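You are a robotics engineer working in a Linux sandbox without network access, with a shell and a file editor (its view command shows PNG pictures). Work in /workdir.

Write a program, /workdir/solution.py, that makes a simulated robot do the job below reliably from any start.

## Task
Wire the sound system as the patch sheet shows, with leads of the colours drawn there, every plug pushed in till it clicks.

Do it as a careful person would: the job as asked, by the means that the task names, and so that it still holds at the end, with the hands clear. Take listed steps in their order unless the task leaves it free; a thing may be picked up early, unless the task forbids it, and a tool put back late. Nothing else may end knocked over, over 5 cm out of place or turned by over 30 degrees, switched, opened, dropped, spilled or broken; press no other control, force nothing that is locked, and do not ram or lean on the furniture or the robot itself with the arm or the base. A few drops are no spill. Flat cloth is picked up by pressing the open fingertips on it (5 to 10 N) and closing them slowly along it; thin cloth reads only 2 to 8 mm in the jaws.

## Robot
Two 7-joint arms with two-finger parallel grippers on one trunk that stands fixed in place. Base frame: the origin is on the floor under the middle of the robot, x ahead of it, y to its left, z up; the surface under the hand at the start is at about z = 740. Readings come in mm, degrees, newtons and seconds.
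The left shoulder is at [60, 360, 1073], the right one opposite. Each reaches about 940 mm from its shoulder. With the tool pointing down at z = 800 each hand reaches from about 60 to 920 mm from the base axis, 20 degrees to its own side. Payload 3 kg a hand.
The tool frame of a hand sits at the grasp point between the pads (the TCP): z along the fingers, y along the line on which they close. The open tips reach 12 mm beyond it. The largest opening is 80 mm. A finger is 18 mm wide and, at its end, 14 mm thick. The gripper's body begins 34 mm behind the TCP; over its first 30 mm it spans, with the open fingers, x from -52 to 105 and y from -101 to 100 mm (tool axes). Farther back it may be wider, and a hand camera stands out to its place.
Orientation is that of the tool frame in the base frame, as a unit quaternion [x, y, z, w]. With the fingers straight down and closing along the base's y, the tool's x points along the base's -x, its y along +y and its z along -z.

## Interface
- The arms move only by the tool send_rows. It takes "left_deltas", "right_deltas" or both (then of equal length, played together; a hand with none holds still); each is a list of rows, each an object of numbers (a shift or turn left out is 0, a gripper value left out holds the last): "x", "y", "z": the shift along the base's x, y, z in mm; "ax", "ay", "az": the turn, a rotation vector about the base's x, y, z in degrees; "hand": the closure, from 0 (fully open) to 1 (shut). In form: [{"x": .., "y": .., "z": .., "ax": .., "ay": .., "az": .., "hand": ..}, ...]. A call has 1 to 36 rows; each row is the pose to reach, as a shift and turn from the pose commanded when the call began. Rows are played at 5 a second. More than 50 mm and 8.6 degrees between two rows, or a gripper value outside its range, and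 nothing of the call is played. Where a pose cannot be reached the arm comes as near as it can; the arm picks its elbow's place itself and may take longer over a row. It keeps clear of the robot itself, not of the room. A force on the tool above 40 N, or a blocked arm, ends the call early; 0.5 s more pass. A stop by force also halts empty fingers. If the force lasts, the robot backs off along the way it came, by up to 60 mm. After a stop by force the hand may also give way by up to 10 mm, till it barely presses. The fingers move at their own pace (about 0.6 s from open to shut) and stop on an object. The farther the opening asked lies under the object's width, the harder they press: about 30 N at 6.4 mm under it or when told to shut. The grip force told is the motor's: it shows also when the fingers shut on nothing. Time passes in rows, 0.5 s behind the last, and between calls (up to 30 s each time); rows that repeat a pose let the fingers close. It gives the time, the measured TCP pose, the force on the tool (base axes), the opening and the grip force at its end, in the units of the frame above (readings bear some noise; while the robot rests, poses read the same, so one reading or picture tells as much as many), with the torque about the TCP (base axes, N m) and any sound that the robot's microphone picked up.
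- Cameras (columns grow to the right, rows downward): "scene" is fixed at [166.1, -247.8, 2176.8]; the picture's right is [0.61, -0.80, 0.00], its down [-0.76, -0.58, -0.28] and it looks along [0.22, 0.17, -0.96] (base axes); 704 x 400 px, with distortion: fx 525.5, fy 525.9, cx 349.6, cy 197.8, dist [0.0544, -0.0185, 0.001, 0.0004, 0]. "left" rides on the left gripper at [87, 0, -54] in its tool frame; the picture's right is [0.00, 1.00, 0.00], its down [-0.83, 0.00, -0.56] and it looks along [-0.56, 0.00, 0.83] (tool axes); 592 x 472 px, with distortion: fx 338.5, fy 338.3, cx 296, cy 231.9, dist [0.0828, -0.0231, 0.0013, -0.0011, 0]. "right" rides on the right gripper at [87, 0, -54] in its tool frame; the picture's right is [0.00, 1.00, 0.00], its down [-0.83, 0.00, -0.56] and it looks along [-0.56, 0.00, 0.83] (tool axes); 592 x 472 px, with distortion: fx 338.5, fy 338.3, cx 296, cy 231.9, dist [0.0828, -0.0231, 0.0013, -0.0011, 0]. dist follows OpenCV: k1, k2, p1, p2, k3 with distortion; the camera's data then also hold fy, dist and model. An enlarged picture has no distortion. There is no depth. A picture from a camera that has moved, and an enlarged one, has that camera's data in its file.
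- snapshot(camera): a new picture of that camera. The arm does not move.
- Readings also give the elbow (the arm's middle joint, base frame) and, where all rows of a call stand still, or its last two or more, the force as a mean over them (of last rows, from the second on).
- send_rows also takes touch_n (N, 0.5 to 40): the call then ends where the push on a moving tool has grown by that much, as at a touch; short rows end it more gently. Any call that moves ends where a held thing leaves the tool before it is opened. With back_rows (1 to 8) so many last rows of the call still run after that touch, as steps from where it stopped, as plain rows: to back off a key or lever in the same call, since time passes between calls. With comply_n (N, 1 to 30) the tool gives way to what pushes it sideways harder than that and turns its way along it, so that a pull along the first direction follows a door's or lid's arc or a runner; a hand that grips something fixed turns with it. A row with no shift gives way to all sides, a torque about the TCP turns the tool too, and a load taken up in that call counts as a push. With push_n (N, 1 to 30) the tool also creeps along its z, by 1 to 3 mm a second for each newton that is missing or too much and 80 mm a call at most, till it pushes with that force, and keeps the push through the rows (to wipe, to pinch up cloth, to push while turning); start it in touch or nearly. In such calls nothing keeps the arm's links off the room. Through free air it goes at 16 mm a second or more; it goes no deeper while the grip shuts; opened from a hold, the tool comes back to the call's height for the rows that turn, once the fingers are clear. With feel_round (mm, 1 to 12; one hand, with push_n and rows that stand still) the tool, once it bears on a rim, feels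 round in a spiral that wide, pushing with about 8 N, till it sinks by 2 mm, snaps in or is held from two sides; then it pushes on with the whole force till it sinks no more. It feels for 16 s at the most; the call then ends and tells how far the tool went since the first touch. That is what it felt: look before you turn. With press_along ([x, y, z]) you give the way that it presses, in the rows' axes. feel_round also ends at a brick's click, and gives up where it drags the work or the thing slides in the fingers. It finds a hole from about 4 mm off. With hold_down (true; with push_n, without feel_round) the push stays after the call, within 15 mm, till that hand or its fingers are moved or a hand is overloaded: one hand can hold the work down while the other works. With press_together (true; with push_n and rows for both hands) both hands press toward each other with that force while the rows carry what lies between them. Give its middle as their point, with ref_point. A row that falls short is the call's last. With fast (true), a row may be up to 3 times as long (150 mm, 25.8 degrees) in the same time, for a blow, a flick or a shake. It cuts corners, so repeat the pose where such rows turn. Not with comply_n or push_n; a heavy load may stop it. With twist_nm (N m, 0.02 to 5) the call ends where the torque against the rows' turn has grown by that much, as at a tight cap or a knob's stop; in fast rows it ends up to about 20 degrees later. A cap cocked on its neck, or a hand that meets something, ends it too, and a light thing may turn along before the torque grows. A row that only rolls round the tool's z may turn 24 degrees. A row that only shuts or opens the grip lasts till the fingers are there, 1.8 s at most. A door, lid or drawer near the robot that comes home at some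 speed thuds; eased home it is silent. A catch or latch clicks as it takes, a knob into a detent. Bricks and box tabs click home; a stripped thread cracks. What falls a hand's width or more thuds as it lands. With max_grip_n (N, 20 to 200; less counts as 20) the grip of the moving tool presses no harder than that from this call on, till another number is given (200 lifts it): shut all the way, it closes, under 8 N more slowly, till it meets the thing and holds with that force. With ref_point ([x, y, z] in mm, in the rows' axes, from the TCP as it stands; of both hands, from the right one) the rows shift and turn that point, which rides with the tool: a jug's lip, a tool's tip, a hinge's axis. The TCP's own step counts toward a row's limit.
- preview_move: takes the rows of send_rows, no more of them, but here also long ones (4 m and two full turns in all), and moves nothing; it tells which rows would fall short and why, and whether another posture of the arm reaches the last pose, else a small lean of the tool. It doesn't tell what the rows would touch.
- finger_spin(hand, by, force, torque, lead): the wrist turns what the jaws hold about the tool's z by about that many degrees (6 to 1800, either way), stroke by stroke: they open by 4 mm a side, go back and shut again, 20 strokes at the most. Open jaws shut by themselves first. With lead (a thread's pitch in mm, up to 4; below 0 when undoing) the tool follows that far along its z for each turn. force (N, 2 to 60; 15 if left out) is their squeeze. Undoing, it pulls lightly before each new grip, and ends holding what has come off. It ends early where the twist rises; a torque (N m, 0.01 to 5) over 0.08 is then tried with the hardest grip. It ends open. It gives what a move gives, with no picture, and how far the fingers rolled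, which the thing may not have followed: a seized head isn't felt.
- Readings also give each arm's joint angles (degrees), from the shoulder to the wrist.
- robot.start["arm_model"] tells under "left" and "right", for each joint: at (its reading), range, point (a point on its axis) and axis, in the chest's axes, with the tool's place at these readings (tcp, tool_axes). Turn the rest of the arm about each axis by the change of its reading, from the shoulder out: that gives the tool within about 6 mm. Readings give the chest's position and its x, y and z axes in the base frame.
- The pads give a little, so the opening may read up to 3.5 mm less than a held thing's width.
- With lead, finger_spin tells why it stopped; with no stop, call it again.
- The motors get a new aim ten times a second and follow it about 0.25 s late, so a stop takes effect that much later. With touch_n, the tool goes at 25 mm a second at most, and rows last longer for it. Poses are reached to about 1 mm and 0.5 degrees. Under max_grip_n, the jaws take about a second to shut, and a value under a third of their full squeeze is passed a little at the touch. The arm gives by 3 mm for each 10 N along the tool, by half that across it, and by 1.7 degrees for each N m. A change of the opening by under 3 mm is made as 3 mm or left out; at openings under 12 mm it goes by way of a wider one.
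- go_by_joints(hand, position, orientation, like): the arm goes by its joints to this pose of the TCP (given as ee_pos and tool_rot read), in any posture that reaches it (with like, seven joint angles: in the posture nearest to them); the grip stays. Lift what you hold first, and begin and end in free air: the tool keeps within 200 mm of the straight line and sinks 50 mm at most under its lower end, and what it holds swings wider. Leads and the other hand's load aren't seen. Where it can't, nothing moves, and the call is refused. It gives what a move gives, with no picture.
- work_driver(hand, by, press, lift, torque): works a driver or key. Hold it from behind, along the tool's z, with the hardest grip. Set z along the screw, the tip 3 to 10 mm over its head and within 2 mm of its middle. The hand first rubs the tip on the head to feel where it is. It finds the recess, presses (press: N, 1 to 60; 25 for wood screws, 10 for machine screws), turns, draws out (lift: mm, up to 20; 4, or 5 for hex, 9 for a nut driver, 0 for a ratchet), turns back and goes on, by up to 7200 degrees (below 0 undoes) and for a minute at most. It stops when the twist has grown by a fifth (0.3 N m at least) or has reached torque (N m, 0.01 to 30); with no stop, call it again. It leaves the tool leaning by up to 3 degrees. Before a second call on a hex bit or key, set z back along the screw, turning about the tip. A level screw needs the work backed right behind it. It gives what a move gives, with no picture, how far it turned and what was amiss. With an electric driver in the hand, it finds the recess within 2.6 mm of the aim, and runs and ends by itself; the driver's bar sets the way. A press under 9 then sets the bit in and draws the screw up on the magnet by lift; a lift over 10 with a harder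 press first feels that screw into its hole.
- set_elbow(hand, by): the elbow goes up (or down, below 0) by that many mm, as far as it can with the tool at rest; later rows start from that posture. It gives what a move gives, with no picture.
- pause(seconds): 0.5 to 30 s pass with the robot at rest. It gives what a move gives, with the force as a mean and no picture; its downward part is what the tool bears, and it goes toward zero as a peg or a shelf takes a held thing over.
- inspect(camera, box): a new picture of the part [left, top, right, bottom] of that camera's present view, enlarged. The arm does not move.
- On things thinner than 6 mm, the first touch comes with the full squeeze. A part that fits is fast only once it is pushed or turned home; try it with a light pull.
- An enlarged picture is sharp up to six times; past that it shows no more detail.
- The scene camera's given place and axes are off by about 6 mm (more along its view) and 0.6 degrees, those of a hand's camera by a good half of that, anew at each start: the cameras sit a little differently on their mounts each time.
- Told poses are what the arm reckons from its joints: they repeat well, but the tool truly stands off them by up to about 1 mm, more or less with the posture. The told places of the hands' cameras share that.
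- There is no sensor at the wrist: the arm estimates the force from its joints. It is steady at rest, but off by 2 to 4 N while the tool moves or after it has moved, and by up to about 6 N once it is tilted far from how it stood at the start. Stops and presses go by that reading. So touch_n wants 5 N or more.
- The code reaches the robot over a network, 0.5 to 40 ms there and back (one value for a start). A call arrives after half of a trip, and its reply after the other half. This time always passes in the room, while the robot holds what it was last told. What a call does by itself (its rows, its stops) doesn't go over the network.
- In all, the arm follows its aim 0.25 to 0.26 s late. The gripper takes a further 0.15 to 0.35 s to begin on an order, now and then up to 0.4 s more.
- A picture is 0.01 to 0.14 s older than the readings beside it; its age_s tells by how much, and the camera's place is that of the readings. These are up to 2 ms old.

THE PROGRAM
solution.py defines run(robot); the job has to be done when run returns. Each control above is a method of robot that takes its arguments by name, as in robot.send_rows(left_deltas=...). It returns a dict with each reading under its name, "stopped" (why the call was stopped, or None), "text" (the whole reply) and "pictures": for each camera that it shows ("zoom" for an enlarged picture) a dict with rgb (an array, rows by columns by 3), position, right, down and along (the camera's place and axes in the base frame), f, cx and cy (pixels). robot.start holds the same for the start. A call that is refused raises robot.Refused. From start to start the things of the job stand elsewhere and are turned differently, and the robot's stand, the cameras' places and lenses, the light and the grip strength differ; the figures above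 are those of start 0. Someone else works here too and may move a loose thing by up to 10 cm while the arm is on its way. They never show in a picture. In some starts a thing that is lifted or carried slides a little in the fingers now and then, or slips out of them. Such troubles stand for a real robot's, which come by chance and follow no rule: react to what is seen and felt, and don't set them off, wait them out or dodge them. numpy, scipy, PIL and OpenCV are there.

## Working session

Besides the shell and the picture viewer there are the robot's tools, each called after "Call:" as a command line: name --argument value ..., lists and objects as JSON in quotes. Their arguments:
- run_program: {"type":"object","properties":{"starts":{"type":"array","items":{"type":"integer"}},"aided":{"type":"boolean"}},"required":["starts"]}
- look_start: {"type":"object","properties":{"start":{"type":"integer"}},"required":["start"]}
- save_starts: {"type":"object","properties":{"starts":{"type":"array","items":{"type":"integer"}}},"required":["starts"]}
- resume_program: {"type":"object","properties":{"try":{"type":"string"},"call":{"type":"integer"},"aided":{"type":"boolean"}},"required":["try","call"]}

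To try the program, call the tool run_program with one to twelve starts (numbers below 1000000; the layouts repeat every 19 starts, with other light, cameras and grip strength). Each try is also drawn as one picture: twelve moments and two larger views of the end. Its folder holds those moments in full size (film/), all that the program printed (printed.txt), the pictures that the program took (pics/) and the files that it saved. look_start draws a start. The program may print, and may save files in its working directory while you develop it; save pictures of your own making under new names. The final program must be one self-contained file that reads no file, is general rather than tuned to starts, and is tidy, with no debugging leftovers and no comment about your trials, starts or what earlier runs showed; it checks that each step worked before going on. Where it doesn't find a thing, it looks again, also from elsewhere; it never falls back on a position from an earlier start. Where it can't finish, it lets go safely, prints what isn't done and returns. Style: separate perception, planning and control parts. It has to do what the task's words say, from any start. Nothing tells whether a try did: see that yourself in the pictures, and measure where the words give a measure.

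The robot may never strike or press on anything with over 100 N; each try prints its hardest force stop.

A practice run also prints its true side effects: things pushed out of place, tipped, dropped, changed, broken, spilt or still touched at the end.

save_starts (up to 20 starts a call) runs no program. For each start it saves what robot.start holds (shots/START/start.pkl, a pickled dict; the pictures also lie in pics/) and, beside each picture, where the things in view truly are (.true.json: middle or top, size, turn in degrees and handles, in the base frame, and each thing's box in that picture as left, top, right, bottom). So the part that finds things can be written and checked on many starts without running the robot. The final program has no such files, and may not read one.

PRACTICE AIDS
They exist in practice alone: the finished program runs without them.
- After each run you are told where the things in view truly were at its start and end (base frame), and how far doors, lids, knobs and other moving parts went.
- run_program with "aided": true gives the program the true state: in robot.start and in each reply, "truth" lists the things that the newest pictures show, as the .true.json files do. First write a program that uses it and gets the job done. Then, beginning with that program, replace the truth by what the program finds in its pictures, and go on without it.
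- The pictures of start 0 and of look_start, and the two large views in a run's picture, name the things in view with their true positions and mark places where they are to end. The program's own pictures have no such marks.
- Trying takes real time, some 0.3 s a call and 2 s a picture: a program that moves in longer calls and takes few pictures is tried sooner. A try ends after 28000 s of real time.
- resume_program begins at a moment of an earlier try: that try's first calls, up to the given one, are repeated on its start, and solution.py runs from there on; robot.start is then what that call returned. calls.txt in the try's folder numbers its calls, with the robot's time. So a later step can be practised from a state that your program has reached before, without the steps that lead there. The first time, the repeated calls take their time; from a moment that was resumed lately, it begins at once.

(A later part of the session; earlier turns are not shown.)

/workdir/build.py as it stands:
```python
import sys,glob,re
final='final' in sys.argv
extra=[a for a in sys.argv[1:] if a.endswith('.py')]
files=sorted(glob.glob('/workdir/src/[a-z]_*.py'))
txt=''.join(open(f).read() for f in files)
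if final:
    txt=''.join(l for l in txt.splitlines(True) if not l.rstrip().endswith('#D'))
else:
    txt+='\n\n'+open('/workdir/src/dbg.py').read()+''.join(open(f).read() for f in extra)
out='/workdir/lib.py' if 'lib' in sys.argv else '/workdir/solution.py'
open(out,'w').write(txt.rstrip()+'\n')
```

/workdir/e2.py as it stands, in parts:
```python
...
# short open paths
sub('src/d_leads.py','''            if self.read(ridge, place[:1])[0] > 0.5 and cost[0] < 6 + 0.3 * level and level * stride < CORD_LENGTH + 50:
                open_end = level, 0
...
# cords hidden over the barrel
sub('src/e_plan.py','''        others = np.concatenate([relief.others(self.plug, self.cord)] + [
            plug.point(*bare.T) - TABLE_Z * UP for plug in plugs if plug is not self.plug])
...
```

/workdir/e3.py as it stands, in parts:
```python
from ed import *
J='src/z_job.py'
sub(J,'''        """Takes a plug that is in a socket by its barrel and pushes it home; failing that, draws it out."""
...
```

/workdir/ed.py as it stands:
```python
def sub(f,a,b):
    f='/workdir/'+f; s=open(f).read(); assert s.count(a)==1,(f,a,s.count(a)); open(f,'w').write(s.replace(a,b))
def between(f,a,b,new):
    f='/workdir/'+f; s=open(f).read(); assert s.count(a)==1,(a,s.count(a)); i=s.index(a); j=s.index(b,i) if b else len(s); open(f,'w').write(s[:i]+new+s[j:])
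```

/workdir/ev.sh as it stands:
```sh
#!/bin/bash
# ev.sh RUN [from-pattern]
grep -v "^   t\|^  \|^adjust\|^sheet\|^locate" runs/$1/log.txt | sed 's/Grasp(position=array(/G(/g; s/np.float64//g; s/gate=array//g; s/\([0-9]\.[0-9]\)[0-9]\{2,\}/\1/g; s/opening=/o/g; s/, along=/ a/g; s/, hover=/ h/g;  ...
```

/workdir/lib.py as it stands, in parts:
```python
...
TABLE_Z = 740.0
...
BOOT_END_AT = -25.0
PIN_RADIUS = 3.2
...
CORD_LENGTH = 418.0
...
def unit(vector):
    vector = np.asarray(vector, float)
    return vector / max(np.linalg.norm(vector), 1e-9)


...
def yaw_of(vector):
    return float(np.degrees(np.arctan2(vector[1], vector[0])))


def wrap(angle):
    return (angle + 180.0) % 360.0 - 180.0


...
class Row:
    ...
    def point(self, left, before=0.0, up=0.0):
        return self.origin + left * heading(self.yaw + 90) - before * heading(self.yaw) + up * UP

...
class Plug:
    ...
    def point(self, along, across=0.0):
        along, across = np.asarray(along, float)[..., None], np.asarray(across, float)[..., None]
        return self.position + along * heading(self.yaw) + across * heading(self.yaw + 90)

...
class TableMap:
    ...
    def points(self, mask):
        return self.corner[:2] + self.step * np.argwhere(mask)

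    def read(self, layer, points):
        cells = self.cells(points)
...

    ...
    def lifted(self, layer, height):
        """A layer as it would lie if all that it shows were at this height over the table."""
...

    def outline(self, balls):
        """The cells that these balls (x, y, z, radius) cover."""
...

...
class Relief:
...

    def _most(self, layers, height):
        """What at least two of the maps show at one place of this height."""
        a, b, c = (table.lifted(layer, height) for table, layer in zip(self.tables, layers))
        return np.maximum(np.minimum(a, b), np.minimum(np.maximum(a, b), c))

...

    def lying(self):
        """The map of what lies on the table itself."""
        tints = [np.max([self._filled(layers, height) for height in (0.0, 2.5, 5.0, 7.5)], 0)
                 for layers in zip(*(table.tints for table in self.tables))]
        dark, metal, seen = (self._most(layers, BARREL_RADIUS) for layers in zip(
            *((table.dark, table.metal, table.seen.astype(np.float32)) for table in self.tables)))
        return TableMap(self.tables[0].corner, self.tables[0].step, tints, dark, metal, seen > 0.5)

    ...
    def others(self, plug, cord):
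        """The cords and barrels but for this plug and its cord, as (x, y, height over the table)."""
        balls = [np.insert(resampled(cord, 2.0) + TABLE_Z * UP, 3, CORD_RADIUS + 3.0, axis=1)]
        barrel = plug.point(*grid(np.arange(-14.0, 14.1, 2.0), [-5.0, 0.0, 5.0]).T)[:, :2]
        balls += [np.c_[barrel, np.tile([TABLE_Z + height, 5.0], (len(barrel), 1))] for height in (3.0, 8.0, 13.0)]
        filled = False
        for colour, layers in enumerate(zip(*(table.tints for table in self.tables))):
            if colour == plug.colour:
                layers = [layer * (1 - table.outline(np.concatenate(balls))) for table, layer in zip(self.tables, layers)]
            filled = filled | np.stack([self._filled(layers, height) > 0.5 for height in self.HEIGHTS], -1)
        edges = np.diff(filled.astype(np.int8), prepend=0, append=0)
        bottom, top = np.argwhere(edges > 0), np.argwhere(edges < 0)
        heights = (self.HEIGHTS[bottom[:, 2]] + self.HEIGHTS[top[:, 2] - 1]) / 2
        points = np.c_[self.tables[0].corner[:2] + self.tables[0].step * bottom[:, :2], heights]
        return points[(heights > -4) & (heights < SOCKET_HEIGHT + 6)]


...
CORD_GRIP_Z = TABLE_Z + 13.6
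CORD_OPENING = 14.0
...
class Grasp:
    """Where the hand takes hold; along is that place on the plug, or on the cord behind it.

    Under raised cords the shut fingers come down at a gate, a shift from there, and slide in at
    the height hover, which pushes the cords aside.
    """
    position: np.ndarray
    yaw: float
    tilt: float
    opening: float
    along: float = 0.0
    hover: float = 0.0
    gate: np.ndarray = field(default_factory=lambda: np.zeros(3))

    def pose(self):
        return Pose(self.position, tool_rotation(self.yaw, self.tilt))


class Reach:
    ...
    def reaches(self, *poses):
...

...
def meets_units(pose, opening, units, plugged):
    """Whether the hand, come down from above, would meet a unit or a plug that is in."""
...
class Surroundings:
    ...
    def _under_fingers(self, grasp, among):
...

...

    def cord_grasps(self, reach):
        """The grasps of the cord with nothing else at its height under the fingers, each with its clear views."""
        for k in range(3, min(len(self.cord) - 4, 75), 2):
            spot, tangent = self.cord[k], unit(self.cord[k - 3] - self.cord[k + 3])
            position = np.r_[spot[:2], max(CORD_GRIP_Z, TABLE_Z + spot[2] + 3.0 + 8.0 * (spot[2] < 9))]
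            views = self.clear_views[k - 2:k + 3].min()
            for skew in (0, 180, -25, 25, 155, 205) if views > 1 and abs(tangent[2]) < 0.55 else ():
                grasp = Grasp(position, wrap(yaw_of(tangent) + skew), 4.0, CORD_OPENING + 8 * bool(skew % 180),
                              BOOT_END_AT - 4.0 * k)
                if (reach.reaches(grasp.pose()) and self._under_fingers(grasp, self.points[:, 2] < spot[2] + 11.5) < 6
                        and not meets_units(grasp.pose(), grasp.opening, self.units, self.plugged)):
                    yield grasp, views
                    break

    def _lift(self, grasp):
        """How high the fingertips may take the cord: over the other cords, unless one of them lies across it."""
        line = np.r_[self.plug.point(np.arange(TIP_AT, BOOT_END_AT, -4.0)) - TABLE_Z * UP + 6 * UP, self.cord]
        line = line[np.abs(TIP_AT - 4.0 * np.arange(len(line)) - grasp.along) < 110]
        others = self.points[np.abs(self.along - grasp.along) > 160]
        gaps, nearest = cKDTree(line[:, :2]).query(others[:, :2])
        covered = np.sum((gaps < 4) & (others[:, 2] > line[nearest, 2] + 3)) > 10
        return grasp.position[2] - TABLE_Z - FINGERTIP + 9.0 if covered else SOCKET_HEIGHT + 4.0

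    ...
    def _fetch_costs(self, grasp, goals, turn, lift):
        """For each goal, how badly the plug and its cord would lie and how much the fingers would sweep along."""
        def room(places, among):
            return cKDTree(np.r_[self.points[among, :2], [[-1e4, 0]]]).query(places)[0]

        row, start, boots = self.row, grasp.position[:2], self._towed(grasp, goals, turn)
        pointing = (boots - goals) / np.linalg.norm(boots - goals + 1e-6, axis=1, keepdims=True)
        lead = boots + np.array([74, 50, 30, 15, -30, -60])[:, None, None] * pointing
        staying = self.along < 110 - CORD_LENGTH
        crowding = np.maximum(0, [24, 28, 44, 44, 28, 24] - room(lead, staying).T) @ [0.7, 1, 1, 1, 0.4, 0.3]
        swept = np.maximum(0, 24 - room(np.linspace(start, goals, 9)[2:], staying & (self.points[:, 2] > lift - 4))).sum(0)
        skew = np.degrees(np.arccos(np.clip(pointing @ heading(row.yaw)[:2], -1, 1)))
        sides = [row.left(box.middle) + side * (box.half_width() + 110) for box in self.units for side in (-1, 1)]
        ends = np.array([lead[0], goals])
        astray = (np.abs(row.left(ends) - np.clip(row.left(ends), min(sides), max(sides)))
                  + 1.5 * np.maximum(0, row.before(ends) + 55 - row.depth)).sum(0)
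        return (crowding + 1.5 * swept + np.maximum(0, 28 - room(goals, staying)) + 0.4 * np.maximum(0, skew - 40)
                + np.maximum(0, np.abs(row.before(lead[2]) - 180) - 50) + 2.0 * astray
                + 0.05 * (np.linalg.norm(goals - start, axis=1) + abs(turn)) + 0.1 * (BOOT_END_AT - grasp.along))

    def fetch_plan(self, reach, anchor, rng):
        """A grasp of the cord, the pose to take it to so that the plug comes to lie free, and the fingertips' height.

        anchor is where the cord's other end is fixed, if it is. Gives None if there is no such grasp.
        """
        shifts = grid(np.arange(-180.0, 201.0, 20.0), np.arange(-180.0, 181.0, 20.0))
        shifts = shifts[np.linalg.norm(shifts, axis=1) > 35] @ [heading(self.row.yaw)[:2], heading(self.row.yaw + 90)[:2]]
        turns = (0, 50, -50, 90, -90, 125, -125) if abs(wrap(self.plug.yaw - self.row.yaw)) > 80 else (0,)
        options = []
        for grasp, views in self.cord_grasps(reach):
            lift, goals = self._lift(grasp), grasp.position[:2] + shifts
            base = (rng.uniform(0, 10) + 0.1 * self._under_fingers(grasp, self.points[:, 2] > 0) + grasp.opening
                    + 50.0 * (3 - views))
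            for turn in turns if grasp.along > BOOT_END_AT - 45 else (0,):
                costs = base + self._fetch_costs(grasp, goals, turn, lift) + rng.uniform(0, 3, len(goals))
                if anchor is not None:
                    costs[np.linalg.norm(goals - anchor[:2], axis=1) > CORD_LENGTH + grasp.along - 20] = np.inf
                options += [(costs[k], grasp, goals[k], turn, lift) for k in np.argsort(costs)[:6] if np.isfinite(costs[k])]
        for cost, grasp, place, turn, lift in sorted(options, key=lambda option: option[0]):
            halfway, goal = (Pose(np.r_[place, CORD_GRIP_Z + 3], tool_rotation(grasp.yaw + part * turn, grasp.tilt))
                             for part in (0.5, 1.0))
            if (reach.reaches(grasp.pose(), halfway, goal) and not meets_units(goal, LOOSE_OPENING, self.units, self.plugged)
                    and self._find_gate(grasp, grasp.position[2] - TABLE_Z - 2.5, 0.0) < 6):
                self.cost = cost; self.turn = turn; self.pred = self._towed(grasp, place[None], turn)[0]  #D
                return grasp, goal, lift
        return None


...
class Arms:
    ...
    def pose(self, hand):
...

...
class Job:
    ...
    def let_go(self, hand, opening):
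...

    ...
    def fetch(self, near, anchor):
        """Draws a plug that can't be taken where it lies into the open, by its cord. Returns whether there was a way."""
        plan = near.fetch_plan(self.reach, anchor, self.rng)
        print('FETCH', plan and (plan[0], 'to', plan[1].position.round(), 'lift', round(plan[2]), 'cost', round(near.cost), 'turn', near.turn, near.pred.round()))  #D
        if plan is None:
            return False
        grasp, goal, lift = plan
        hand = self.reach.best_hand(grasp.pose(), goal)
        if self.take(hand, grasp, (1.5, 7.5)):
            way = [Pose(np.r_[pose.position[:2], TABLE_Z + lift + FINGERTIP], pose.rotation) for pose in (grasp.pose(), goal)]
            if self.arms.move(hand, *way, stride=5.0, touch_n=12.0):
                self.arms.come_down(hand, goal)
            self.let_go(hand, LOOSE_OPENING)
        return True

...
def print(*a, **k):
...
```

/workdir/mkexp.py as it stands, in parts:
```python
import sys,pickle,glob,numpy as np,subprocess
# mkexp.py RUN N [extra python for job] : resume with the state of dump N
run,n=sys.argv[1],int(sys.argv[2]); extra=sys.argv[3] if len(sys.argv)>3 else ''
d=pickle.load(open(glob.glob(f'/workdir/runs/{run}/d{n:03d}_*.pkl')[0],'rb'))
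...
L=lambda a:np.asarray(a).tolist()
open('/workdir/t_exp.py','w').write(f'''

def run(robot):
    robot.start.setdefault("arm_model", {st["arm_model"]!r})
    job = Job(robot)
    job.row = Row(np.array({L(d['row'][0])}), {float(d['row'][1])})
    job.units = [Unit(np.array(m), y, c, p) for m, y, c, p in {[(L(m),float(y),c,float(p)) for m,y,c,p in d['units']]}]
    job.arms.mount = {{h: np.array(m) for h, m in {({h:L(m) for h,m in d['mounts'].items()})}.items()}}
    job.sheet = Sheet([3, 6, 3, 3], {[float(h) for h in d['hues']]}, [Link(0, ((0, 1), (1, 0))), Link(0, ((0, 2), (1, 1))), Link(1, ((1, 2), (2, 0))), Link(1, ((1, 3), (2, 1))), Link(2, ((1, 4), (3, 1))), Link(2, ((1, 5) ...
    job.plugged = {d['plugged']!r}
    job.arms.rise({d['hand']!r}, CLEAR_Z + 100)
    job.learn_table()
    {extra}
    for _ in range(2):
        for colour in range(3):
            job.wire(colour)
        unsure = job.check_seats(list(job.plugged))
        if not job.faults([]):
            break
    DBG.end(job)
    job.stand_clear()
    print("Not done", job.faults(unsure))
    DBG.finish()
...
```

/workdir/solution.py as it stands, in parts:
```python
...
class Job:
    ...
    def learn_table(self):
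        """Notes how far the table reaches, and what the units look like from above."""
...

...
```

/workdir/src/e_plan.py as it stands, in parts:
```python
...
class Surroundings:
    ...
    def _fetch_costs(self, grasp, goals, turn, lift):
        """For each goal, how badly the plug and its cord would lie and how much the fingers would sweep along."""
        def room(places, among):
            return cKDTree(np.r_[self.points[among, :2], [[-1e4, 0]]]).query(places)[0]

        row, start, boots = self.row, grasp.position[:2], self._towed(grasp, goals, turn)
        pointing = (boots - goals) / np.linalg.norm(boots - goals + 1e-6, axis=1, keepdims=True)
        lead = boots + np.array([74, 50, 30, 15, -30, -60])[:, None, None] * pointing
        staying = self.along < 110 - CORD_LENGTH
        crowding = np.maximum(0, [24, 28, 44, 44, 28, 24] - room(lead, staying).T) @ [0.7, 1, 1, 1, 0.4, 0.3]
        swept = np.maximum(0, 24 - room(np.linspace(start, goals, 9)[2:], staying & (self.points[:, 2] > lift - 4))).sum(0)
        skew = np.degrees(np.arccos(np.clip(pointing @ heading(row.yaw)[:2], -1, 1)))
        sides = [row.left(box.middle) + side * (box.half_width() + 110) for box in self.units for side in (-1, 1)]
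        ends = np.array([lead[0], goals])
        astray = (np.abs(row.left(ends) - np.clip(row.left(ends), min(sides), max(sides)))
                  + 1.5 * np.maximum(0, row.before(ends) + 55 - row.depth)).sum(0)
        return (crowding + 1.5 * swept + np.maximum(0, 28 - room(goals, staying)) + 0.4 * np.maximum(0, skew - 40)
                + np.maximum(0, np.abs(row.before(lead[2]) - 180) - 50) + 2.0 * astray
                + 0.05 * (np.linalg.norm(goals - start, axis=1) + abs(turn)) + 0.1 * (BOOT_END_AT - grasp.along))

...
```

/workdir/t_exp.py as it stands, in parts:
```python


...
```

View /workdir/v/m.png

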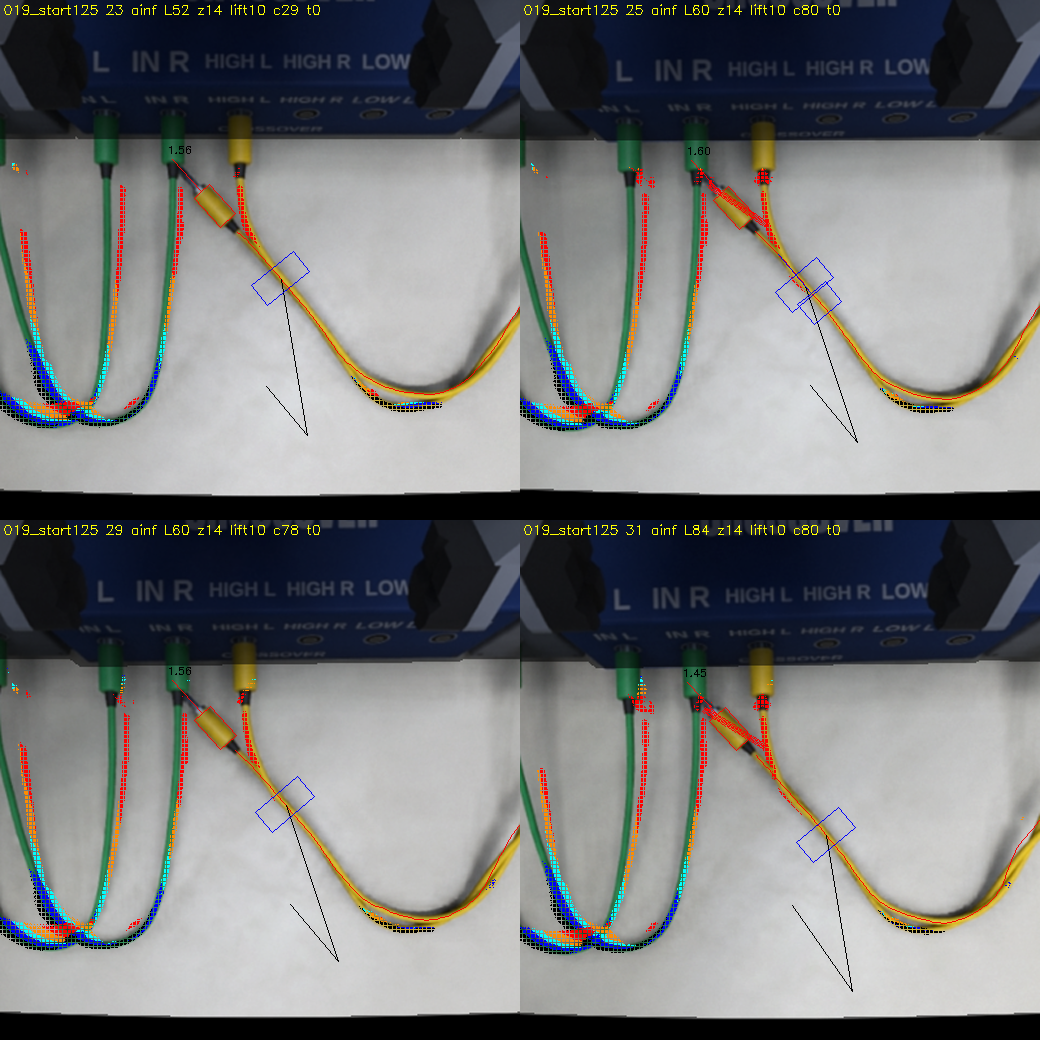

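```bash
cd /workdir && cp lib.py lib_old.py && cat > /tmp/e.py <<'E'
import sys; sys.path.insert(0,'/workdir')
from ed import *
sub('src/d_leads.py','''        filled = False
        for colour, layers in enumerate(zip(*(table.tints for table in self.tables))):
            if colour == plug.colour:
                layers = [layer * (1 - table.outline(np.concatenate(balls))) for table, layer in zip(self.tables, layers)]
            filled = filled | np.stack([self._filled(layers, height) > 0.5 for height in self.HEIGHTS], -1)
''','''        tints = list(zip(*(table.tints for table in self.tables)))
        own = tints[plug.colour]
        tints[plug.colour] = rest = [layer * (1 - table.outline(np.concatenate(balls))) for table, layer in zip(self.tables, own)]
        filled = np.stack([np.max([self._filled(layers, height) for layers in tints], 0) for height in self.HEIGHTS], -1) > 0.5
        for k in np.flatnonzero(self.HEIGHTS > 20):         # a like cord right over this one stands out in one map only
            filled[..., k] |= np.minimum(self._lifted(own, self.HEIGHTS[k]).min(0), self._lifted(rest, self.HEIGHTS[k]).max(0)) > 0.5
''')
between('src/d_leads.py','    def _most(self','    def lying(self','''    def _lifted(self, layers, height):
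        return np.array([table.lifted(layer, height) for table, layer in zip(self.tables, layers)])

    def _most(self, layers, height):
        """What at least two of the maps show at one place of this height."""
        a, b, c = self._lifted(layers, height)
        return np.maximum(np.minimum(a, b), np.minimum(np.maximum(a, b), c))

    def _filled(self, layers, height):
        """The same, where the third doesn't see the bare table either."""
        return np.minimum(self._most(layers, height), 1 - self._lifted(self.bare, height).max(0))

''')
between('src/e_plan.py','    def cord_grasps(self','    def _lift(self','''    def _holds(self):
        """Where the pin or the cord may be held: the place on the lead and in space, its yaws, and its clear views."""
        for along in (32.0, 38.0, 44.0) if self.lies_flat else ():
            yield along, np.r_[self.plug.point(along)[:2], PIN_RADIUS], self.plug.yaw, 3
        for k in range(3, min(len(self.cord) - 4, 75), 2):
            tangent, views = unit(self.cord[k - 3] - self.cord[k + 3]), self.clear_views[k - 2:k + 3].min()
            if views > 1 and abs(tangent[2]) < 0.55:
                yield BOOT_END_AT - 4.0 * k, self.cord[k], yaw_of(tangent), views

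    def fetch_grasps(self, reach):
        """The grasps of the pin or cord with nothing else at its height under the fingers, each with its clear views."""
        for along, spot, yaw, views in self._holds():
            position = np.r_[spot[:2], max(CORD_GRIP_Z, TABLE_Z + spot[2] + 3.0 + 8.0 * (spot[2] < 9))]
            for skew in (0, 180, -25, 25, 155, 205):
                grasp = Grasp(position, wrap(yaw + skew), 4.0, CORD_OPENING + 8 * bool(skew % 180), along)
                if (reach.reaches(grasp.pose()) and self._under_fingers(grasp, self.points[:, 2] < spot[2] + 11.5) < 6
                        and not meets_units(grasp.pose(), grasp.opening, self.units, self.plugged)):
                    yield grasp, views
                    break

''')
sub('src/e_plan.py','self.cord_grasps(reach)','self.fetch_grasps(reach)')
sub('src/e_plan.py','''        pointing = (boots - goals) / np.linalg.norm(boots - goals + 1e-6, axis=1, keepdims=True)
''','''        pointing = -np.sign(grasp.along) * (boots - goals) / np.linalg.norm(boots - goals + 1e-6, axis=1, keepdims=True)
''')
sub('src/e_plan.py','> CORD_LENGTH + grasp.along - 20] = np.inf','> CORD_LENGTH - abs(BOOT_END_AT - grasp.along) - 45] = np.inf')
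sub('src/e_plan.py','"""A grasp of the cord, the pose to take it to so that the plug comes to lie free, and the fingertips\' height.','"""A grasp of the pin or cord, the pose to take it to so that the plug lies free, and the fingertips\' height.')
sub('src/e_plan.py','''"""Where the hand takes hold; along is that place on the plug, or on the cord behind it.''','''"""Where the hand takes hold; along is that place on the plug, or on the cord behind it.''')
sub('src/z_job.py','into the open, by its cord. Returns whether there was a way."""','into the open. Returns whether there was a way."""')
E
python3 /tmp/e.py; python3 build.py lib; python3 rp.py 019_start125 23 31 016_start116 23 019_start118 29 31 38
```

```text
(no output)
```

View /workdir/v/m.png

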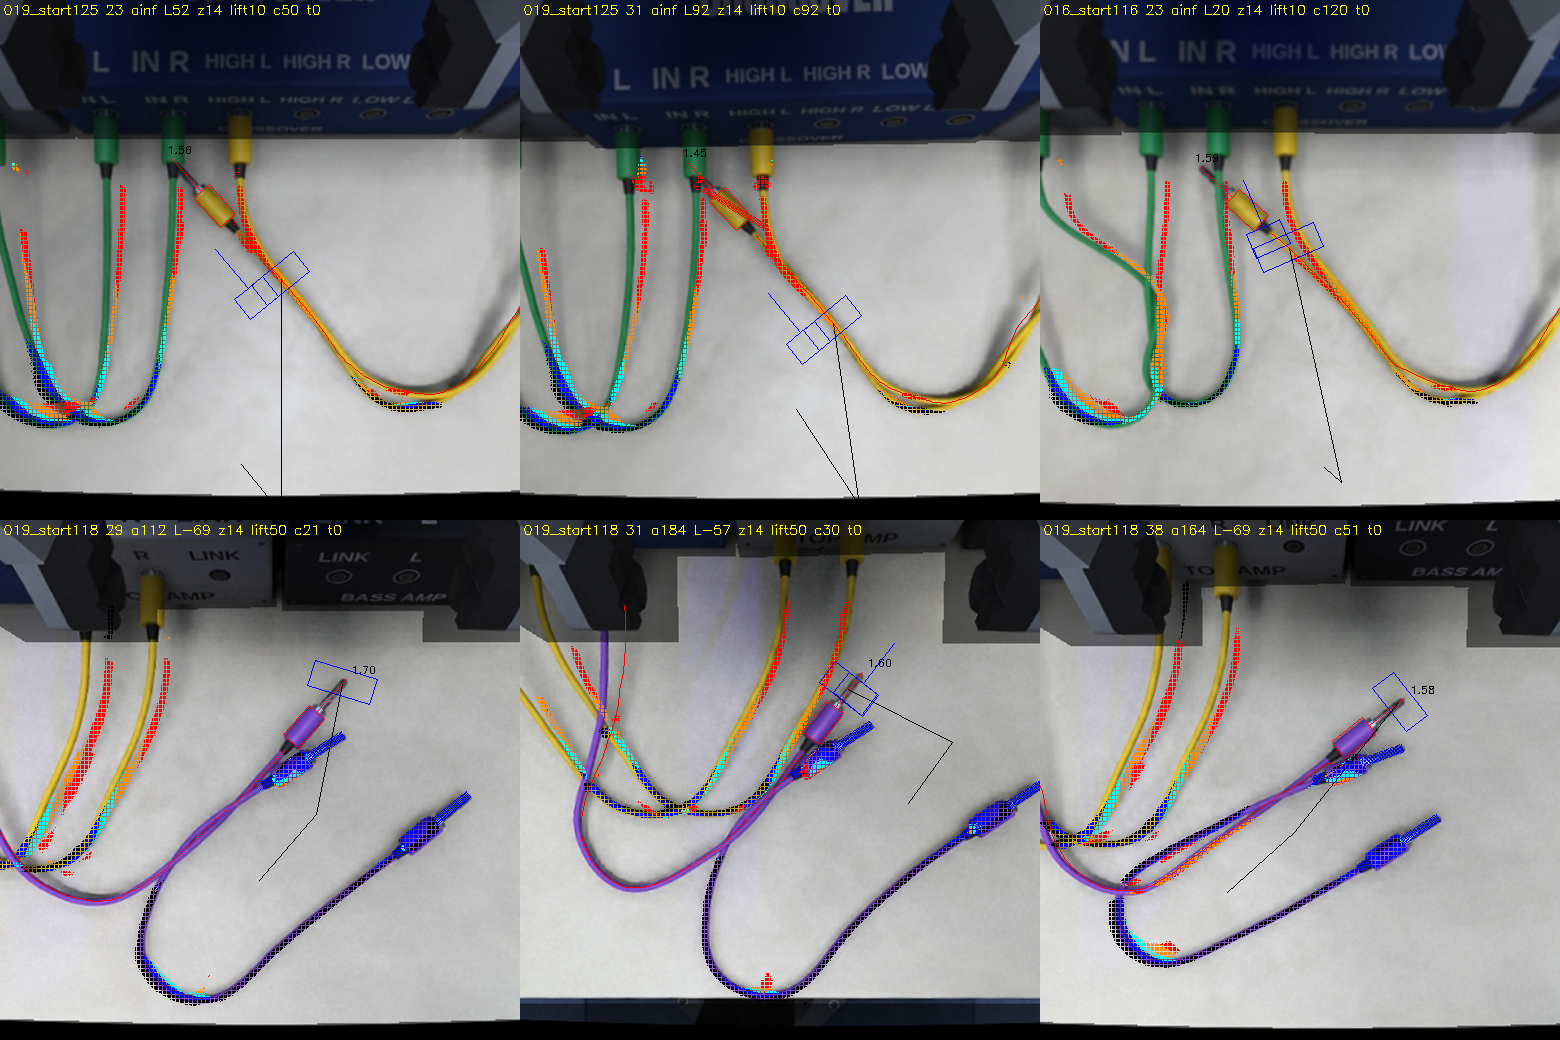

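```bash
cd /workdir && cat > /tmp/e.py <<'E'
import sys; sys.path.insert(0,'/workdir')
from ed import *
sub('src/e_plan.py','for along in (32.0, 38.0, 44.0) if','for along in (35.0, 42.0) if')
sub('src/e_plan.py','+ 0.1 * (BOOT_END_AT - grasp.along))','+ 0.1 * abs(grasp.along))')
E
python3 /tmp/e.py; cat >> mkexp.py <<'E'
print('call', [l.split()[0] for l in open(f'/workdir/runs/{run}/calls.txt') if l[0].isdigit() and float(l.split()[1])<=d['t']+0.01][-1])
E
python3 mkexp.py 019_start125 31; python3 - <<'E'
s=open('/workdir/t_exp.py').read()
import re
s=re.sub(r"    job.arms.rise\(.*\n","    job.let_go('right', 32.0); job.working = 'right'\n",s)
open('/workdir/t_exp.py','w').write(s)
E
python3 build.py t_exp.py; tail -18 t_exp.py | cut -c1-150
```

```text
call 263
    job.row = Row(np.array([690.7574759858204, 64.60347269104487, 740.0]), 0.060745714938880944)
    job.units = [Unit(np.array(m), y, c, p) for m, y, c, p in [([691.165187441756, 298.6548448309152, 786.0], 0.003627492013838076, 3, 44.914729295283
    job.arms.mount = {h: np.array(m) for h, m in {'left': [1.7736700015632818, 0.25896054914628125, -0.23108614280178782, 0.16701280335555918, 0.02552
    job.sheet = Sheet([3, 6, 3, 3], [141.74009704589844, 47.28742599487305, 267.5135192871094], [Link(0, ((0, 1), (1, 0))), Link(0, ((0, 2), (1, 1))),
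    job.plugged = {(0, 2): 0, (1, 1): 0, (1, 0): 0, (0, 1): 0, (2, 0): 1, (1, 2): 1, (2, 1): 1}
    job.let_go('right', 32.0); job.working = 'right'
    job.learn_table()
    
    for _ in range(2):
        for colour in range(3):
            job.wire(colour)
        unsure = job.check_seats(list(job.plugged))
        if not job.faults([]):
            break
    DBG.end(job)
    job.stand_clear()
    print("Not done", job.faults(unsure))
    DBG.finish()
```

Call:
resume_program --try "019_start125" --call 274

```text
start 125: the program ran to its end; ended at 1259 s after 296 calls; force stops 0; side effects: none; picture: runs/024_start125/film.png
truly, at the start (base frame, mm): jack lead middle [495.0, 441.0, 743.0]; jack plug middle [627.0, 387.0, 748.0], turned -126.0 degrees; jack plug middle [588.0, 332.0, 748.0], turned -126.0 degrees; jack lead middle [442.0, 204.0, 743.0]; jack plug middle [578.0, 247.0, 748.0], turned -86.0 degrees; jack plug middle [582.0, 179.0, 748.0], turned -86.0 degrees; jack lead middle [489.0, 108.0, 743.0]; jack plug middle [632.0, 108.0, 748.0], turned -104.0 degrees; jack plug middle [615.0, 42.0, 748.0], turned -104.0 degrees; jack lead middle [489.0, -88.0, 743.0]; jack plug middle [614.0, -19.0, 748.0], turned -75.0 degrees; jack plug middle [632.0, -85.0, 748.0], turned -75.0 degrees; jack lead middle [454.0, -328.0, 743.0]; jack plug middle [544.0, -217.0, 748.0], turned -53.0 degrees; jack plug middle [585.0, -271.0, 748.0], turned -53.0 degrees; jack lead middle [486.0, -451.0, 743.0]
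truly, at the end (base frame, mm): jack lead middle [549.0, 237.0, 765.0]; jack plug middle [684.0, 300.0, 786.0], turned -90.0 degrees; jack plug middle [684.0, 173.0, 786.0], turned -90.0 degrees; jack lead middle [549.0, 192.0, 764.0]; jack plug middle [684.0, 255.0, 786.0], turned -90.0 degrees; jack plug middle [684.0, 128.0, 786.0], turned -90.0 degrees; jack lead middle [556.0, -60.0, 764.0]; jack plug middle [684.0, 38.0, 786.0], turned -90.0 degrees; jack plug middle [684.0, -169.0, 786.0], turned -91.0 degrees; jack lead middle [561.0, -31.0, 765.0]; jack plug middle [684.0, 83.0, 786.0], turned -90.0 degrees; jack plug middle [684.0, -124.0, 786.0], turned -91.0 degrees; jack lead middle [585.0, -176.0, 772.0]; jack plug middle [684.0, -7.0, 786.0], turned -89.0 degrees; jack plug middle [681.0, -348.0, 786.0], turned -90.0 degrees; jack lead middle [584.0, -222.0, 774.0]
Not done ['socket 1 of unit 2 may not have its plug home', 'socket 2 of unit 2 may not have its plug home']
SUMMARY {'STEP': 6, 'SCAN': 6, 'FETCH': 1, 'MISSED': 0, 'PUSH': 5, 'snap': 5, 'RESEAT': 8, 'SNAG': 1, 'TRACK': 2, 'pop': 0, 'thud': 0} real 1136
```

```bash
cd /workdir && grep -v "^   t\|^   seat" runs/024_start125/log.txt | cut -c1-210 | grep -v "^CLOSE\|^SCAN\|^HELD" | head -60; sed -n 1,12p runs/024_start125/log.txt | cut -c1-170; sed -n '/^def unit_top/,$p' src/b_row.py
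```

```text
SNAG [473.9  22.1 866.9] [6.7, 2.1, -3.3]
DEPTH 352.0
STEP 1 (1, 3) left [599. 123. 746.] 64 0.58 stuck 0
GRASP inf True [-0.1 -4.5  0. ] 0 1.56 None None
FETCH (Grasp(position=array([582.52,  81.91, 755.  ]), yaw=65.40193553470522, tilt=4.0, opening=14.0, along=-45.0, hover=np.float64(12.5), gate=array([-10.91,   5.  ,   0.  ])), 'to', array([443.,  42., 757.]),
STEP 1 (1, 3) right [491.  86. 746.] 73 0.63 stuck 1
GRASP 0 True [-0.3 -1.8  0. ] 0 1.77 0 Grasp(position=array([490.3,  82.6, 754.5]), yaw=72.80000000000001, tilt=12, opening=28, along=-2, hover=0.0, gate=array([0., 0., 0.]))
locate (1, 3) [3, 4, 5] [-3.4 -4.7  0. ] 2.5
locate (1, 3) [3, 4, 5] [-3.3 -4.7  0. ] 2.5
PUSH (1, 3) True True [0.1 1.2 0.5] [-0.03  0.61  0.25]
STEP 2 (3, 1) right [ 575. -280.  746.] 37 0.2 stuck 0
GRASP 0 True [2.  1.8 0. ] 0 1.74 0 Grasp(position=array([ 575.1 , -279.23,  754.5 ]), yaw=37.19999999999999, tilt=12, opening=28, along=-2, hover=0.0, gate=array([0., 0., 0.]))
locate (3, 1) [0, 1, 2] [-0.3 -0.   0. ] 0.4
PUSH (3, 1) True True [ 2.3 -0.   0.2] [-0.03  0.59  0.33]
STEP 2 (1, 4) right [ 539. -216.  746.] 51 0.51 stuck 0
GRASP 0 True [ 0.2 -0.9  0. ] 0 1.77 0 Grasp(position=array([ 537.75, -218.6 ,  754.5 ]), yaw=50.80000000000001, tilt=12, opening=28, along=-2, hover=0.0, gate=array([0., 0., 0.]))
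locate (1, 4) [4, 5] [1.3 0.7 0. ] 4.0
PUSH (1, 4) True True [ 0.9  0.8 -0. ] [-0.05  0.96  0.31]
UNWIND right [39.1, 3.5, -36.8, 112.7, 3.1, 89.5, 1.4] [5.5, 2.8, -2.5, 112.7, 1.5, 89.5, 2.8] 850.9 [-0.1 -0.1  0.4]
STEP 2 (1, 5) right [ 595. -379.  746.] 18 0.43 stuck 0
GRASP 0 True [1.5 1.  0. ] 1 1.72 0 Grasp(position=array([ 594.9 , -378.91,  754.5 ]), yaw=18.80000000000001, tilt=12, opening=28, along=-2, hover=0.0, gate=array([0., 0., 0.]))
locate (1, 5) [5] [-0.6 -0.4  0. ] 4.0
PUSH (1, 5) True True [ 1.8  0.6 -0. ] [-0.07  1.22  0.31]
STEP 2 (3, 2) right [ 587. -330.  746.] -59 0.69 stuck 0
GRASP 0 True [-1.1  1.8  0. ] -2 1.76 0 Grasp(position=array([ 585.15, -326.08,  754.5 ]), yaw=-60.80000000000001, tilt=12, opening=28, along=-2, hover=18.0, gate=array([-10.48,  -5.85,   0.  ]))
locate (3, 2) [0, 2] [2.3 0.1 0. ] 1.9
PUSH (3, 2) True True [ 0.  -0.6  0.2] [-0.06  0.92  0.4 ]
TRACK 1 (array([7., 6., 0.]), np.float64(-3.75))
SEATS {(0, 2): [1.3, -1.0], (0, 1): [1.0, 0.5], (1, 1): [-4.7, -7.0], (1, 0): [-7.7, -8.0], (1, 2): [-5.7, -8.0], (1, 3): [-1.5, -7.0], (1, 4): [0.8, -8.0], (1, 5): [2.0, -8.0], (2, 0): [-1.5, 1.0], (2, 1): [0.
SEATS {(1, 1): [-5.9, -7.1]}
RESEAT (1, 1) -5.823446100291591 False False [11.8  2.8 -1.2]
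TRACK 1 (array([ 6.  , -0.16,  0.  ]), np.float64(-2.25))
SEATS {(1, 1): [-5.2, -6.8]}
RESEAT (1, 1) -1.4378389558263942 False False [ 6.5  2.6 -1.7]
SEATS {(1, 1): [-5.7, -5.9]}
RESEAT (1, 1) 0.8934666011119745 False False [ 4.7  2.  -1.4]
SEATS {(1, 1): [-6.6, -7.7]}
SEATS {(1, 0): [-7.5, -6.7]}
RESEAT (1, 0) 3.307067074959721 False False [ 4.   2.7 -1.6]
SEATS {(1, 0): [-8.0, -6.7]}
RESEAT (1, 0) 2.6144436365456025 False False [ 5.2  2.8 -1.5]
SEATS {(1, 0): [-6.2, -5.9]}
RESEAT (1, 0) 3.759335225858326 False False [ 2.3  1.8 -0.8]
SEATS {(1, 0): [-6.4, -5.8]}
SEATS {(1, 2): [-4.3, -7.9]}
RESEAT (1, 2) -3.919473501776524 False False [ 8.   3.6 -2.5]
SEATS {(1, 2): [-3.7, -6.9]}
RESEAT (1, 2) -1.582720600374388 False False [ 5.1  2.4 -2.4]
SEATS {(1, 2): [-3.7, -6.9]}
Not done ['socket 1 of unit 2 may not have its plug home', 'socket 2 of unit 2 may not have its plug home']
SUMMARY {'STEP': 6, 'SCAN': 6, 'FETCH': 1, 'MISSED': 0, 'PUSH': 5, 'snap': 5, 'RESEAT': 8, 'SNAG': 1, 'TRACK': 2, 'pop': 0, 'thud': 0} real 1136
   t575.7 r n1 [470.7  22.9 854.1] e[ 1.2 -0.5 -1.2] r[-0.1  0.1 -0.1] F[8.8, 0.6, -3.8] w32.5 j[36, 21, 7, 128, -4, 28, 5]  
   t576.8 r n6 [470.7  22.9 914.1] e[  3.4  -1.8 -57.3] r[0.1 0.4 0.1] F[6.7, 1.3, -3.6] w32.2 j[35, 21, 7, 128, -3, 28, 4] {'touch_n': 7.0} ["stopped in row 2 (right han
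   t578.2 r n14 [471.6  20.6 995. ] e[   2.3    1.5 -128.1] r[-0.2  0.1  0.3] F[6.7, 2.1, -3.3] w50.5 j[35, 20, 8, 127, -3, 30, 4] {'touch_n': 7.0} ["stopped in row 2 (ri
SNAG [473.9  22.1 866.9] [6.7, 2.1, -3.3]
   t580.9 r n5 [497.3  29.4 855.4] e[0.6 1.7 0.1] r[ 0.1 -0.5 -0.6] F[-0.1, -0.4, 0.4] w79.5 j[35, 24, 7, 122, -4, 30, 4] {'touch_n': 7.0} 
   t583.9 r n12 [497.3  29.4 855.4] e[1.  1.3 0.5] r[ 0.1 -0.4 -0.1] F[1.4, 0.5, 2.2] w79.5 j[61, 28, -13, 116, -42, 47, 42] {'touch_n': 7.0} 
   t585.5 r n5 [497.3  29.4 855.4] e[0.6 1.8 0.1] r[-0.1 -0.6 -0.4] F[0.1, 0.6, -0.8] w79.5 j[35, 24, 7, 122, -4, 30, 4]  
   t588.5 r n12 [497.3  29.4 855.4] e[0.7 1.3 0. ] r[-0.1 -0.1 -0.5] F[-0.8, 2.1, -0.9] w79.5 j[5, 32, 30, 117, 33, 42, -36] {'touch_n': 7.0} 
   t590.0 r n5 [497.3  29.4 855.4] e[ 0.7  0.8 -0.1] r[-0.  -0.5 -0.5] F[1.8, -0.1, 0.3] w79.5 j[34, 24, 7, 122, -4, 30, 4]  
   t596.1 r n14 [497.3  29.4 995. ] e[0.7 0.9 0.9] r[-0.2 -0.5 -0.4] F[-0.2, 1.3, -0.1] w49.5 j[33, 10, 9, 119, -1, 47, 2] {'touch_n': 7.0} 
   t598.3 r n8 [ 511.1   64.4 1069.1] e[0.3 0.8 0.5] r[-0.6 -0.2 -0.2] F[-0.7, -0.5, 0.4] w79.5 j[33, 26, 7, 81, 12, 93, 38]  
   t599.1 r n1 [ 511.1   64.4 1069.1] e[0.6 0.9 0.3] r[-0.5 -0.2 -0.2] F[-1.1, -1.2, -0.3] w79.5 j[33, 26, 7, 81, 12, 93, 38]  
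def unit_top(view, box, margin=0):
    """The print on the front part of a unit's top, laid flat at 1 mm, with that much more round it."""
    half = round(box.half_width()) - 4 + margin
    corner = box.front().point(half, margin - 4, UNIT_HEIGHT)
    image, seen = view.flatten(corner, heading(box.yaw), -heading(box.yaw + 90), (70 + 2 * margin, 2 * half + 1))
    near, wide = (cv2.GaussianBlur(image.astype(np.float32).mean(-1), (0, 0), blur) for blur in (1.0, 4.0))
    return (near - wide) / (wide + 20) * ndimage.minimum_filter(seen, 9)


def find_top(view, box, top):
    """The unit moved to where its top, as unit_top gave it, shows now. None if it doesn't show."""
    for reach, turns in ((120, np.arange(-30.0, 30.1, 2.0)), (5, np.arange(-2.0, 2.1, 0.25))):
        options = []
        for yaw in box.yaw + turns:
            around = unit_top(view, replace(box, yaw=yaw), reach)
            _, match, _, (column, row) = cv2.minMaxLoc(cv2.matchTemplate(around, top, cv2.TM_CCORR_NORMED))
            shift = (row - reach) * heading(yaw) - (column - reach) * heading(yaw + 90)
            options.append((match, replace(box, middle=box.middle + shift, yaw=yaw)))
        match, box = max(options, key=lambda option: option[0])
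    print('   top', round(match, 2))  #D
    return box if match > 0.5 else None


def table_depth(view, row):
    """How far the table reaches before the row, or as far as the picture shows it."""
    corner = row.point(row.left(view.position) + 300, 200)
    image, seen = view.flatten(corner, -2 * heading(row.yaw), -2 * heading(row.yaw + 90), (200, 300))
    pale = ((balanced(image, seen).min(-1) > 0.55) & seen).sum(1) > 0.4 * seen.sum(1) + 10
    return 200.0 + 2.0 * np.argmin(np.r_[pale, False])
```

```bash
cd /workdir && python3 - <<'E'
s=open('/workdir/mkexp.py').read()
s=s.replace("    job.learn_table()\n","    job.row.depth = 350.0\n    job.tops = pickle.loads(zlib.decompress(base64.b64decode({base64.b64encode(zlib.compress(pickle.dumps([t.astype(np.float16) for t in d['tops']]))).decode()!r})))\n    job.tops = [t.astype(np.float32) for t in job.tops]\n")
s=s.replace("import sys,pickle","import zlib,base64,sys,pickle").replace("def run(robot):\n","def run(robot):\n    import zlib, base64\n")
open('/workdir/mkexp.py','w').write(s)
E
python3 mkexp.py 019_start118 28; ls -la solution.py
```

```text
call 238
-rw-r--r-- 1 agent agent 219760 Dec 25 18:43 solution.py
```

Call:
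resume_program --try "019_start118" --call 238

```text
start 118: the program ran to its end; ended at 837 s after 143 calls; force stops 0; side effects: none; picture: runs/025_start118/film.png
truly, at the start (base frame, mm): jack lead middle [389.0, 439.0, 743.0]; jack plug middle [531.0, 428.0, 748.0], turned -108.0 degrees; jack plug middle [510.0, 363.0, 748.0], turned -108.0 degrees; jack lead middle [358.0, 330.0, 743.0]; jack plug middle [491.0, 279.0, 748.0], turned -125.0 degrees; jack plug middle [452.0, 223.0, 748.0], turned -125.0 degrees; jack lead middle [337.0, 137.0, 745.0]; jack plug middle [477.0, 134.0, 748.0], turned -104.0 degrees; jack plug middle [465.0, 71.0, 748.0], turned -107.0 degrees; jack lead middle [396.0, 46.0, 743.0]; jack plug middle [529.0, -2.0, 748.0], turned -124.0 degrees; jack plug middle [494.0, -59.0, 748.0], turned -125.0 degrees; jack lead middle [339.0, -202.0, 745.0]; jack plug middle [452.0, -131.0, 748.0], turned -76.0 degrees; jack plug middle [492.0, -206.0, 748.0], turned -82.0 degrees; jack lead middle [315.0, -233.0, 744.0]
truly, at the end (base frame, mm): jack lead middle [449.0, 287.0, 765.0]; jack plug middle [584.0, 350.0, 786.0], turned -90.0 degrees; jack plug middle [584.0, 228.0, 786.0], turned -90.0 degrees; jack lead middle [449.0, 245.0, 764.0]; jack plug middle [584.0, 305.0, 786.0], turned -90.0 degrees; jack plug middle [584.0, 183.0, 786.0], turned -90.0 degrees; jack lead middle [457.0, 31.0, 763.0]; jack plug middle [584.0, 138.0, 786.0], turned -90.0 degrees; jack plug middle [584.0, -75.0, 786.0], turned -90.0 degrees; jack lead middle [457.0, -10.0, 762.0]; jack plug middle [584.0, 93.0, 786.0], turned -90.0 degrees; jack plug middle [584.0, -120.0, 786.0], turned -90.0 degrees; jack lead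 middle [485.0, -124.0, 774.0]; jack plug middle [584.0, 47.0, 786.0], turned -89.0 degrees; jack plug middle [581.0, -295.0, 786.0], turned -88.0 degrees; jack lead middle [492.0, -166.0, 774.0]
Not done []
SUMMARY {'STEP': 5, 'SCAN': 9, 'FETCH': 2, 'MISSED': 0, 'PUSH': 3, 'snap': 3, 'RESEAT': 0, 'SNAG': 0, 'TRACK': 1, 'pop': 0, 'thud': 0} real 1468
```

```bash
cd /workdir && ./ev.sh 025_start118 190 | grep -v "^CLOSE" | cut -c1-200
```

```text
SCAN 1 2 [(1, 4)] [(592, 66, 0, 1.0), (412, -317, -51, 1.77), (495, -226, -41, 1.74), (463, -217, -58, 1.68)] -> [([2, 0], 4.4, 444), ([3, 1], 2.5, 420)] 7.1
STEP 2 (3, 1) right [ 495. -226.  746.] -41 0.66 stuck 0
GRASP 112 True [-0.2  0.9  0. ] -2 1.7 28 G([ 496.57, -226.8 ,  754.5 ] y-14.8 t12, o35 a2 h0.0, ([0., 0., 0.]))
FETCH (G([ 525.92, -253.97,  754.2 ] y-17.8 t4.0, o22.0 a42.0 h0.0, ([0., 0., 0.])), 'to', array([ 426., -234.,  757.]), 'lift', 50, 'cost', 35, 'turn', 0, array([ 376., -190.]))
SCAN 3 2 [(1, 4)] [(592, 65, 0, 1.0), (336, -257, -71, 1.78), (401, -214, -53, 1.77), (359, -230, -93, 1.74)] -> [([2, 0], 3.8, 440), ([1, 3], 2.8, 420)] 0.9
SCAN 4 2 [(1, 4)] [(597, 77, 0, 1.0), (400, -212, -54, 1.77), (336, -256, -71, 1.75), (359, -228, -92, 1.71)] -> [([0, 1], 6.7, 452), ([2, 3], 2.9, 416)] 1.5
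SCAN 5 2 [(1, 4)] [(597, 54, 0, 1.0), (402, -215, -53, 1.75), (359, -231, -91, 1.7), (337, -259, -71, 1.7)] -> [([2, 0], 4.9, 452), ([3, 1], 2.9, 420)] 0.4
SCAN 6 2 [(1, 4)] [(594, 93, 0, 1.0), (399, -211, -57, 1.72), (360, -225, -87, 1.68), (335, -253, -73, 1.62)] -> [([0, 1], 30.0, 428), ([2, 3], 30.0, 859)] 0.0
SCAN 7 2 [(1, 4)] [(594, 38, 0, 1.0)] -> [] -inf
STEP 2 (3, 1) right [ 400. -212.  746.] -54 0.83 stuck 1
GRASP 0 True [-0.3  0.5  0. ] 1 1.62 0 G([ 398.88, -210.19,  754.5 ] y-53.1 t12, o28 a-2 h0.0, ([0., 0., 0.]))
PUSH (3, 1) True True [0.7 0.9 0.6] [0.   0.43 0.3 ]
SCAN 10 2 [] [(327, -276, -102, 1.77), (355, -300, -120, 1.74)] -> [([1, 0], 3.2, 420)] 20.0
STEP 2 (1, 5) left [ 355. -300.  746.] -120 0.98 stuck 0
GRASP 6 True [1.2 0.4 0. ] 1 1.7 7 G([ 360.34, -292.31,  754.5 ] y-111.8 t12, o23 a-8 h18.0, ([ 0., -0.,  0.]))
PUSH (1, 5) True True [0.3 1.1 0.4] [0.   0.53 0.2 ]
UNWIND left [81.0, 32.2, -44.3, 81.2, 36.8, 96.2, 34.4] [35.1, 26.2, 16.6, 82.8, 12.1, 88.1, 49.2] 683.7 [ 0.5 -0.1 -0.2]
SCAN 13 2 [(1, 5)] [(593, 17, 0, 1.0), (362, -218, -104, 1.77)] -> [([0, 1], 13.4, 428)] 20.0
STEP 2 (3, 2) left [ 362. -218.  746.] -104 1.24 stuck 0
GRASP inf True [0.  2.1 0. ] 0 1.63 None None
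FETCH (G([ 370.56, -181.83,  756.5 ] y-103.4 t4.0, o14.0 a-37.0 h0.0, ([0., 0., 0.])), 'to', array([ 351., -222.,  757.]), 'lift', 50, 'cost', 28, 'turn', 90, array([ 361., -225.]))
SCAN 15 2 [(1, 5)] [(593, 13, 0, 1.0), (373, -255, -68, 1.72)] -> [([0, 1], 4.8, 432)] 20.0
STEP 2 (3, 2) right [ 373. -255.  746.] -68 0.91 stuck 1
GRASP 0 True [-1.   3.4  0. ] -2 1.65 0 G([ 370.93, -249.69,  754.5 ] y-70.0 t12, o28 a-2 h0.0, ([0., 0., 0.]))
PUSH (3, 2) True True [ 2.3 -5.8 -1.8] [-0.01 -0.57 -0.6 ]
TRACK 3 (array([-2.84, -5.09,  0.  ]), (2.2))
SEATS {(0, 2): [1.2, -1.0], (0, 1): [0.7, -0.0], (1, 1): [2.5, 0.5], (1, 0): [2.0, 0.0], (1, 3): [2.0, 0.0], (1, 2): [2.5, -1.0], (1, 4): [2.0, -1.0], (1, 5): [1.5, -1.0], (2, 1): [1.7, -1.0
Not done []
SUMMARY {'STEP': 5, 'SCAN': 9, 'FETCH': 2, 'MISSED': 0, 'PUSH': 3, 'snap': 3, 'RESEAT': 0, 'SNAG': 0, 'TRACK': 1, 'pop': 0, 'thud': 0} real 1468
```

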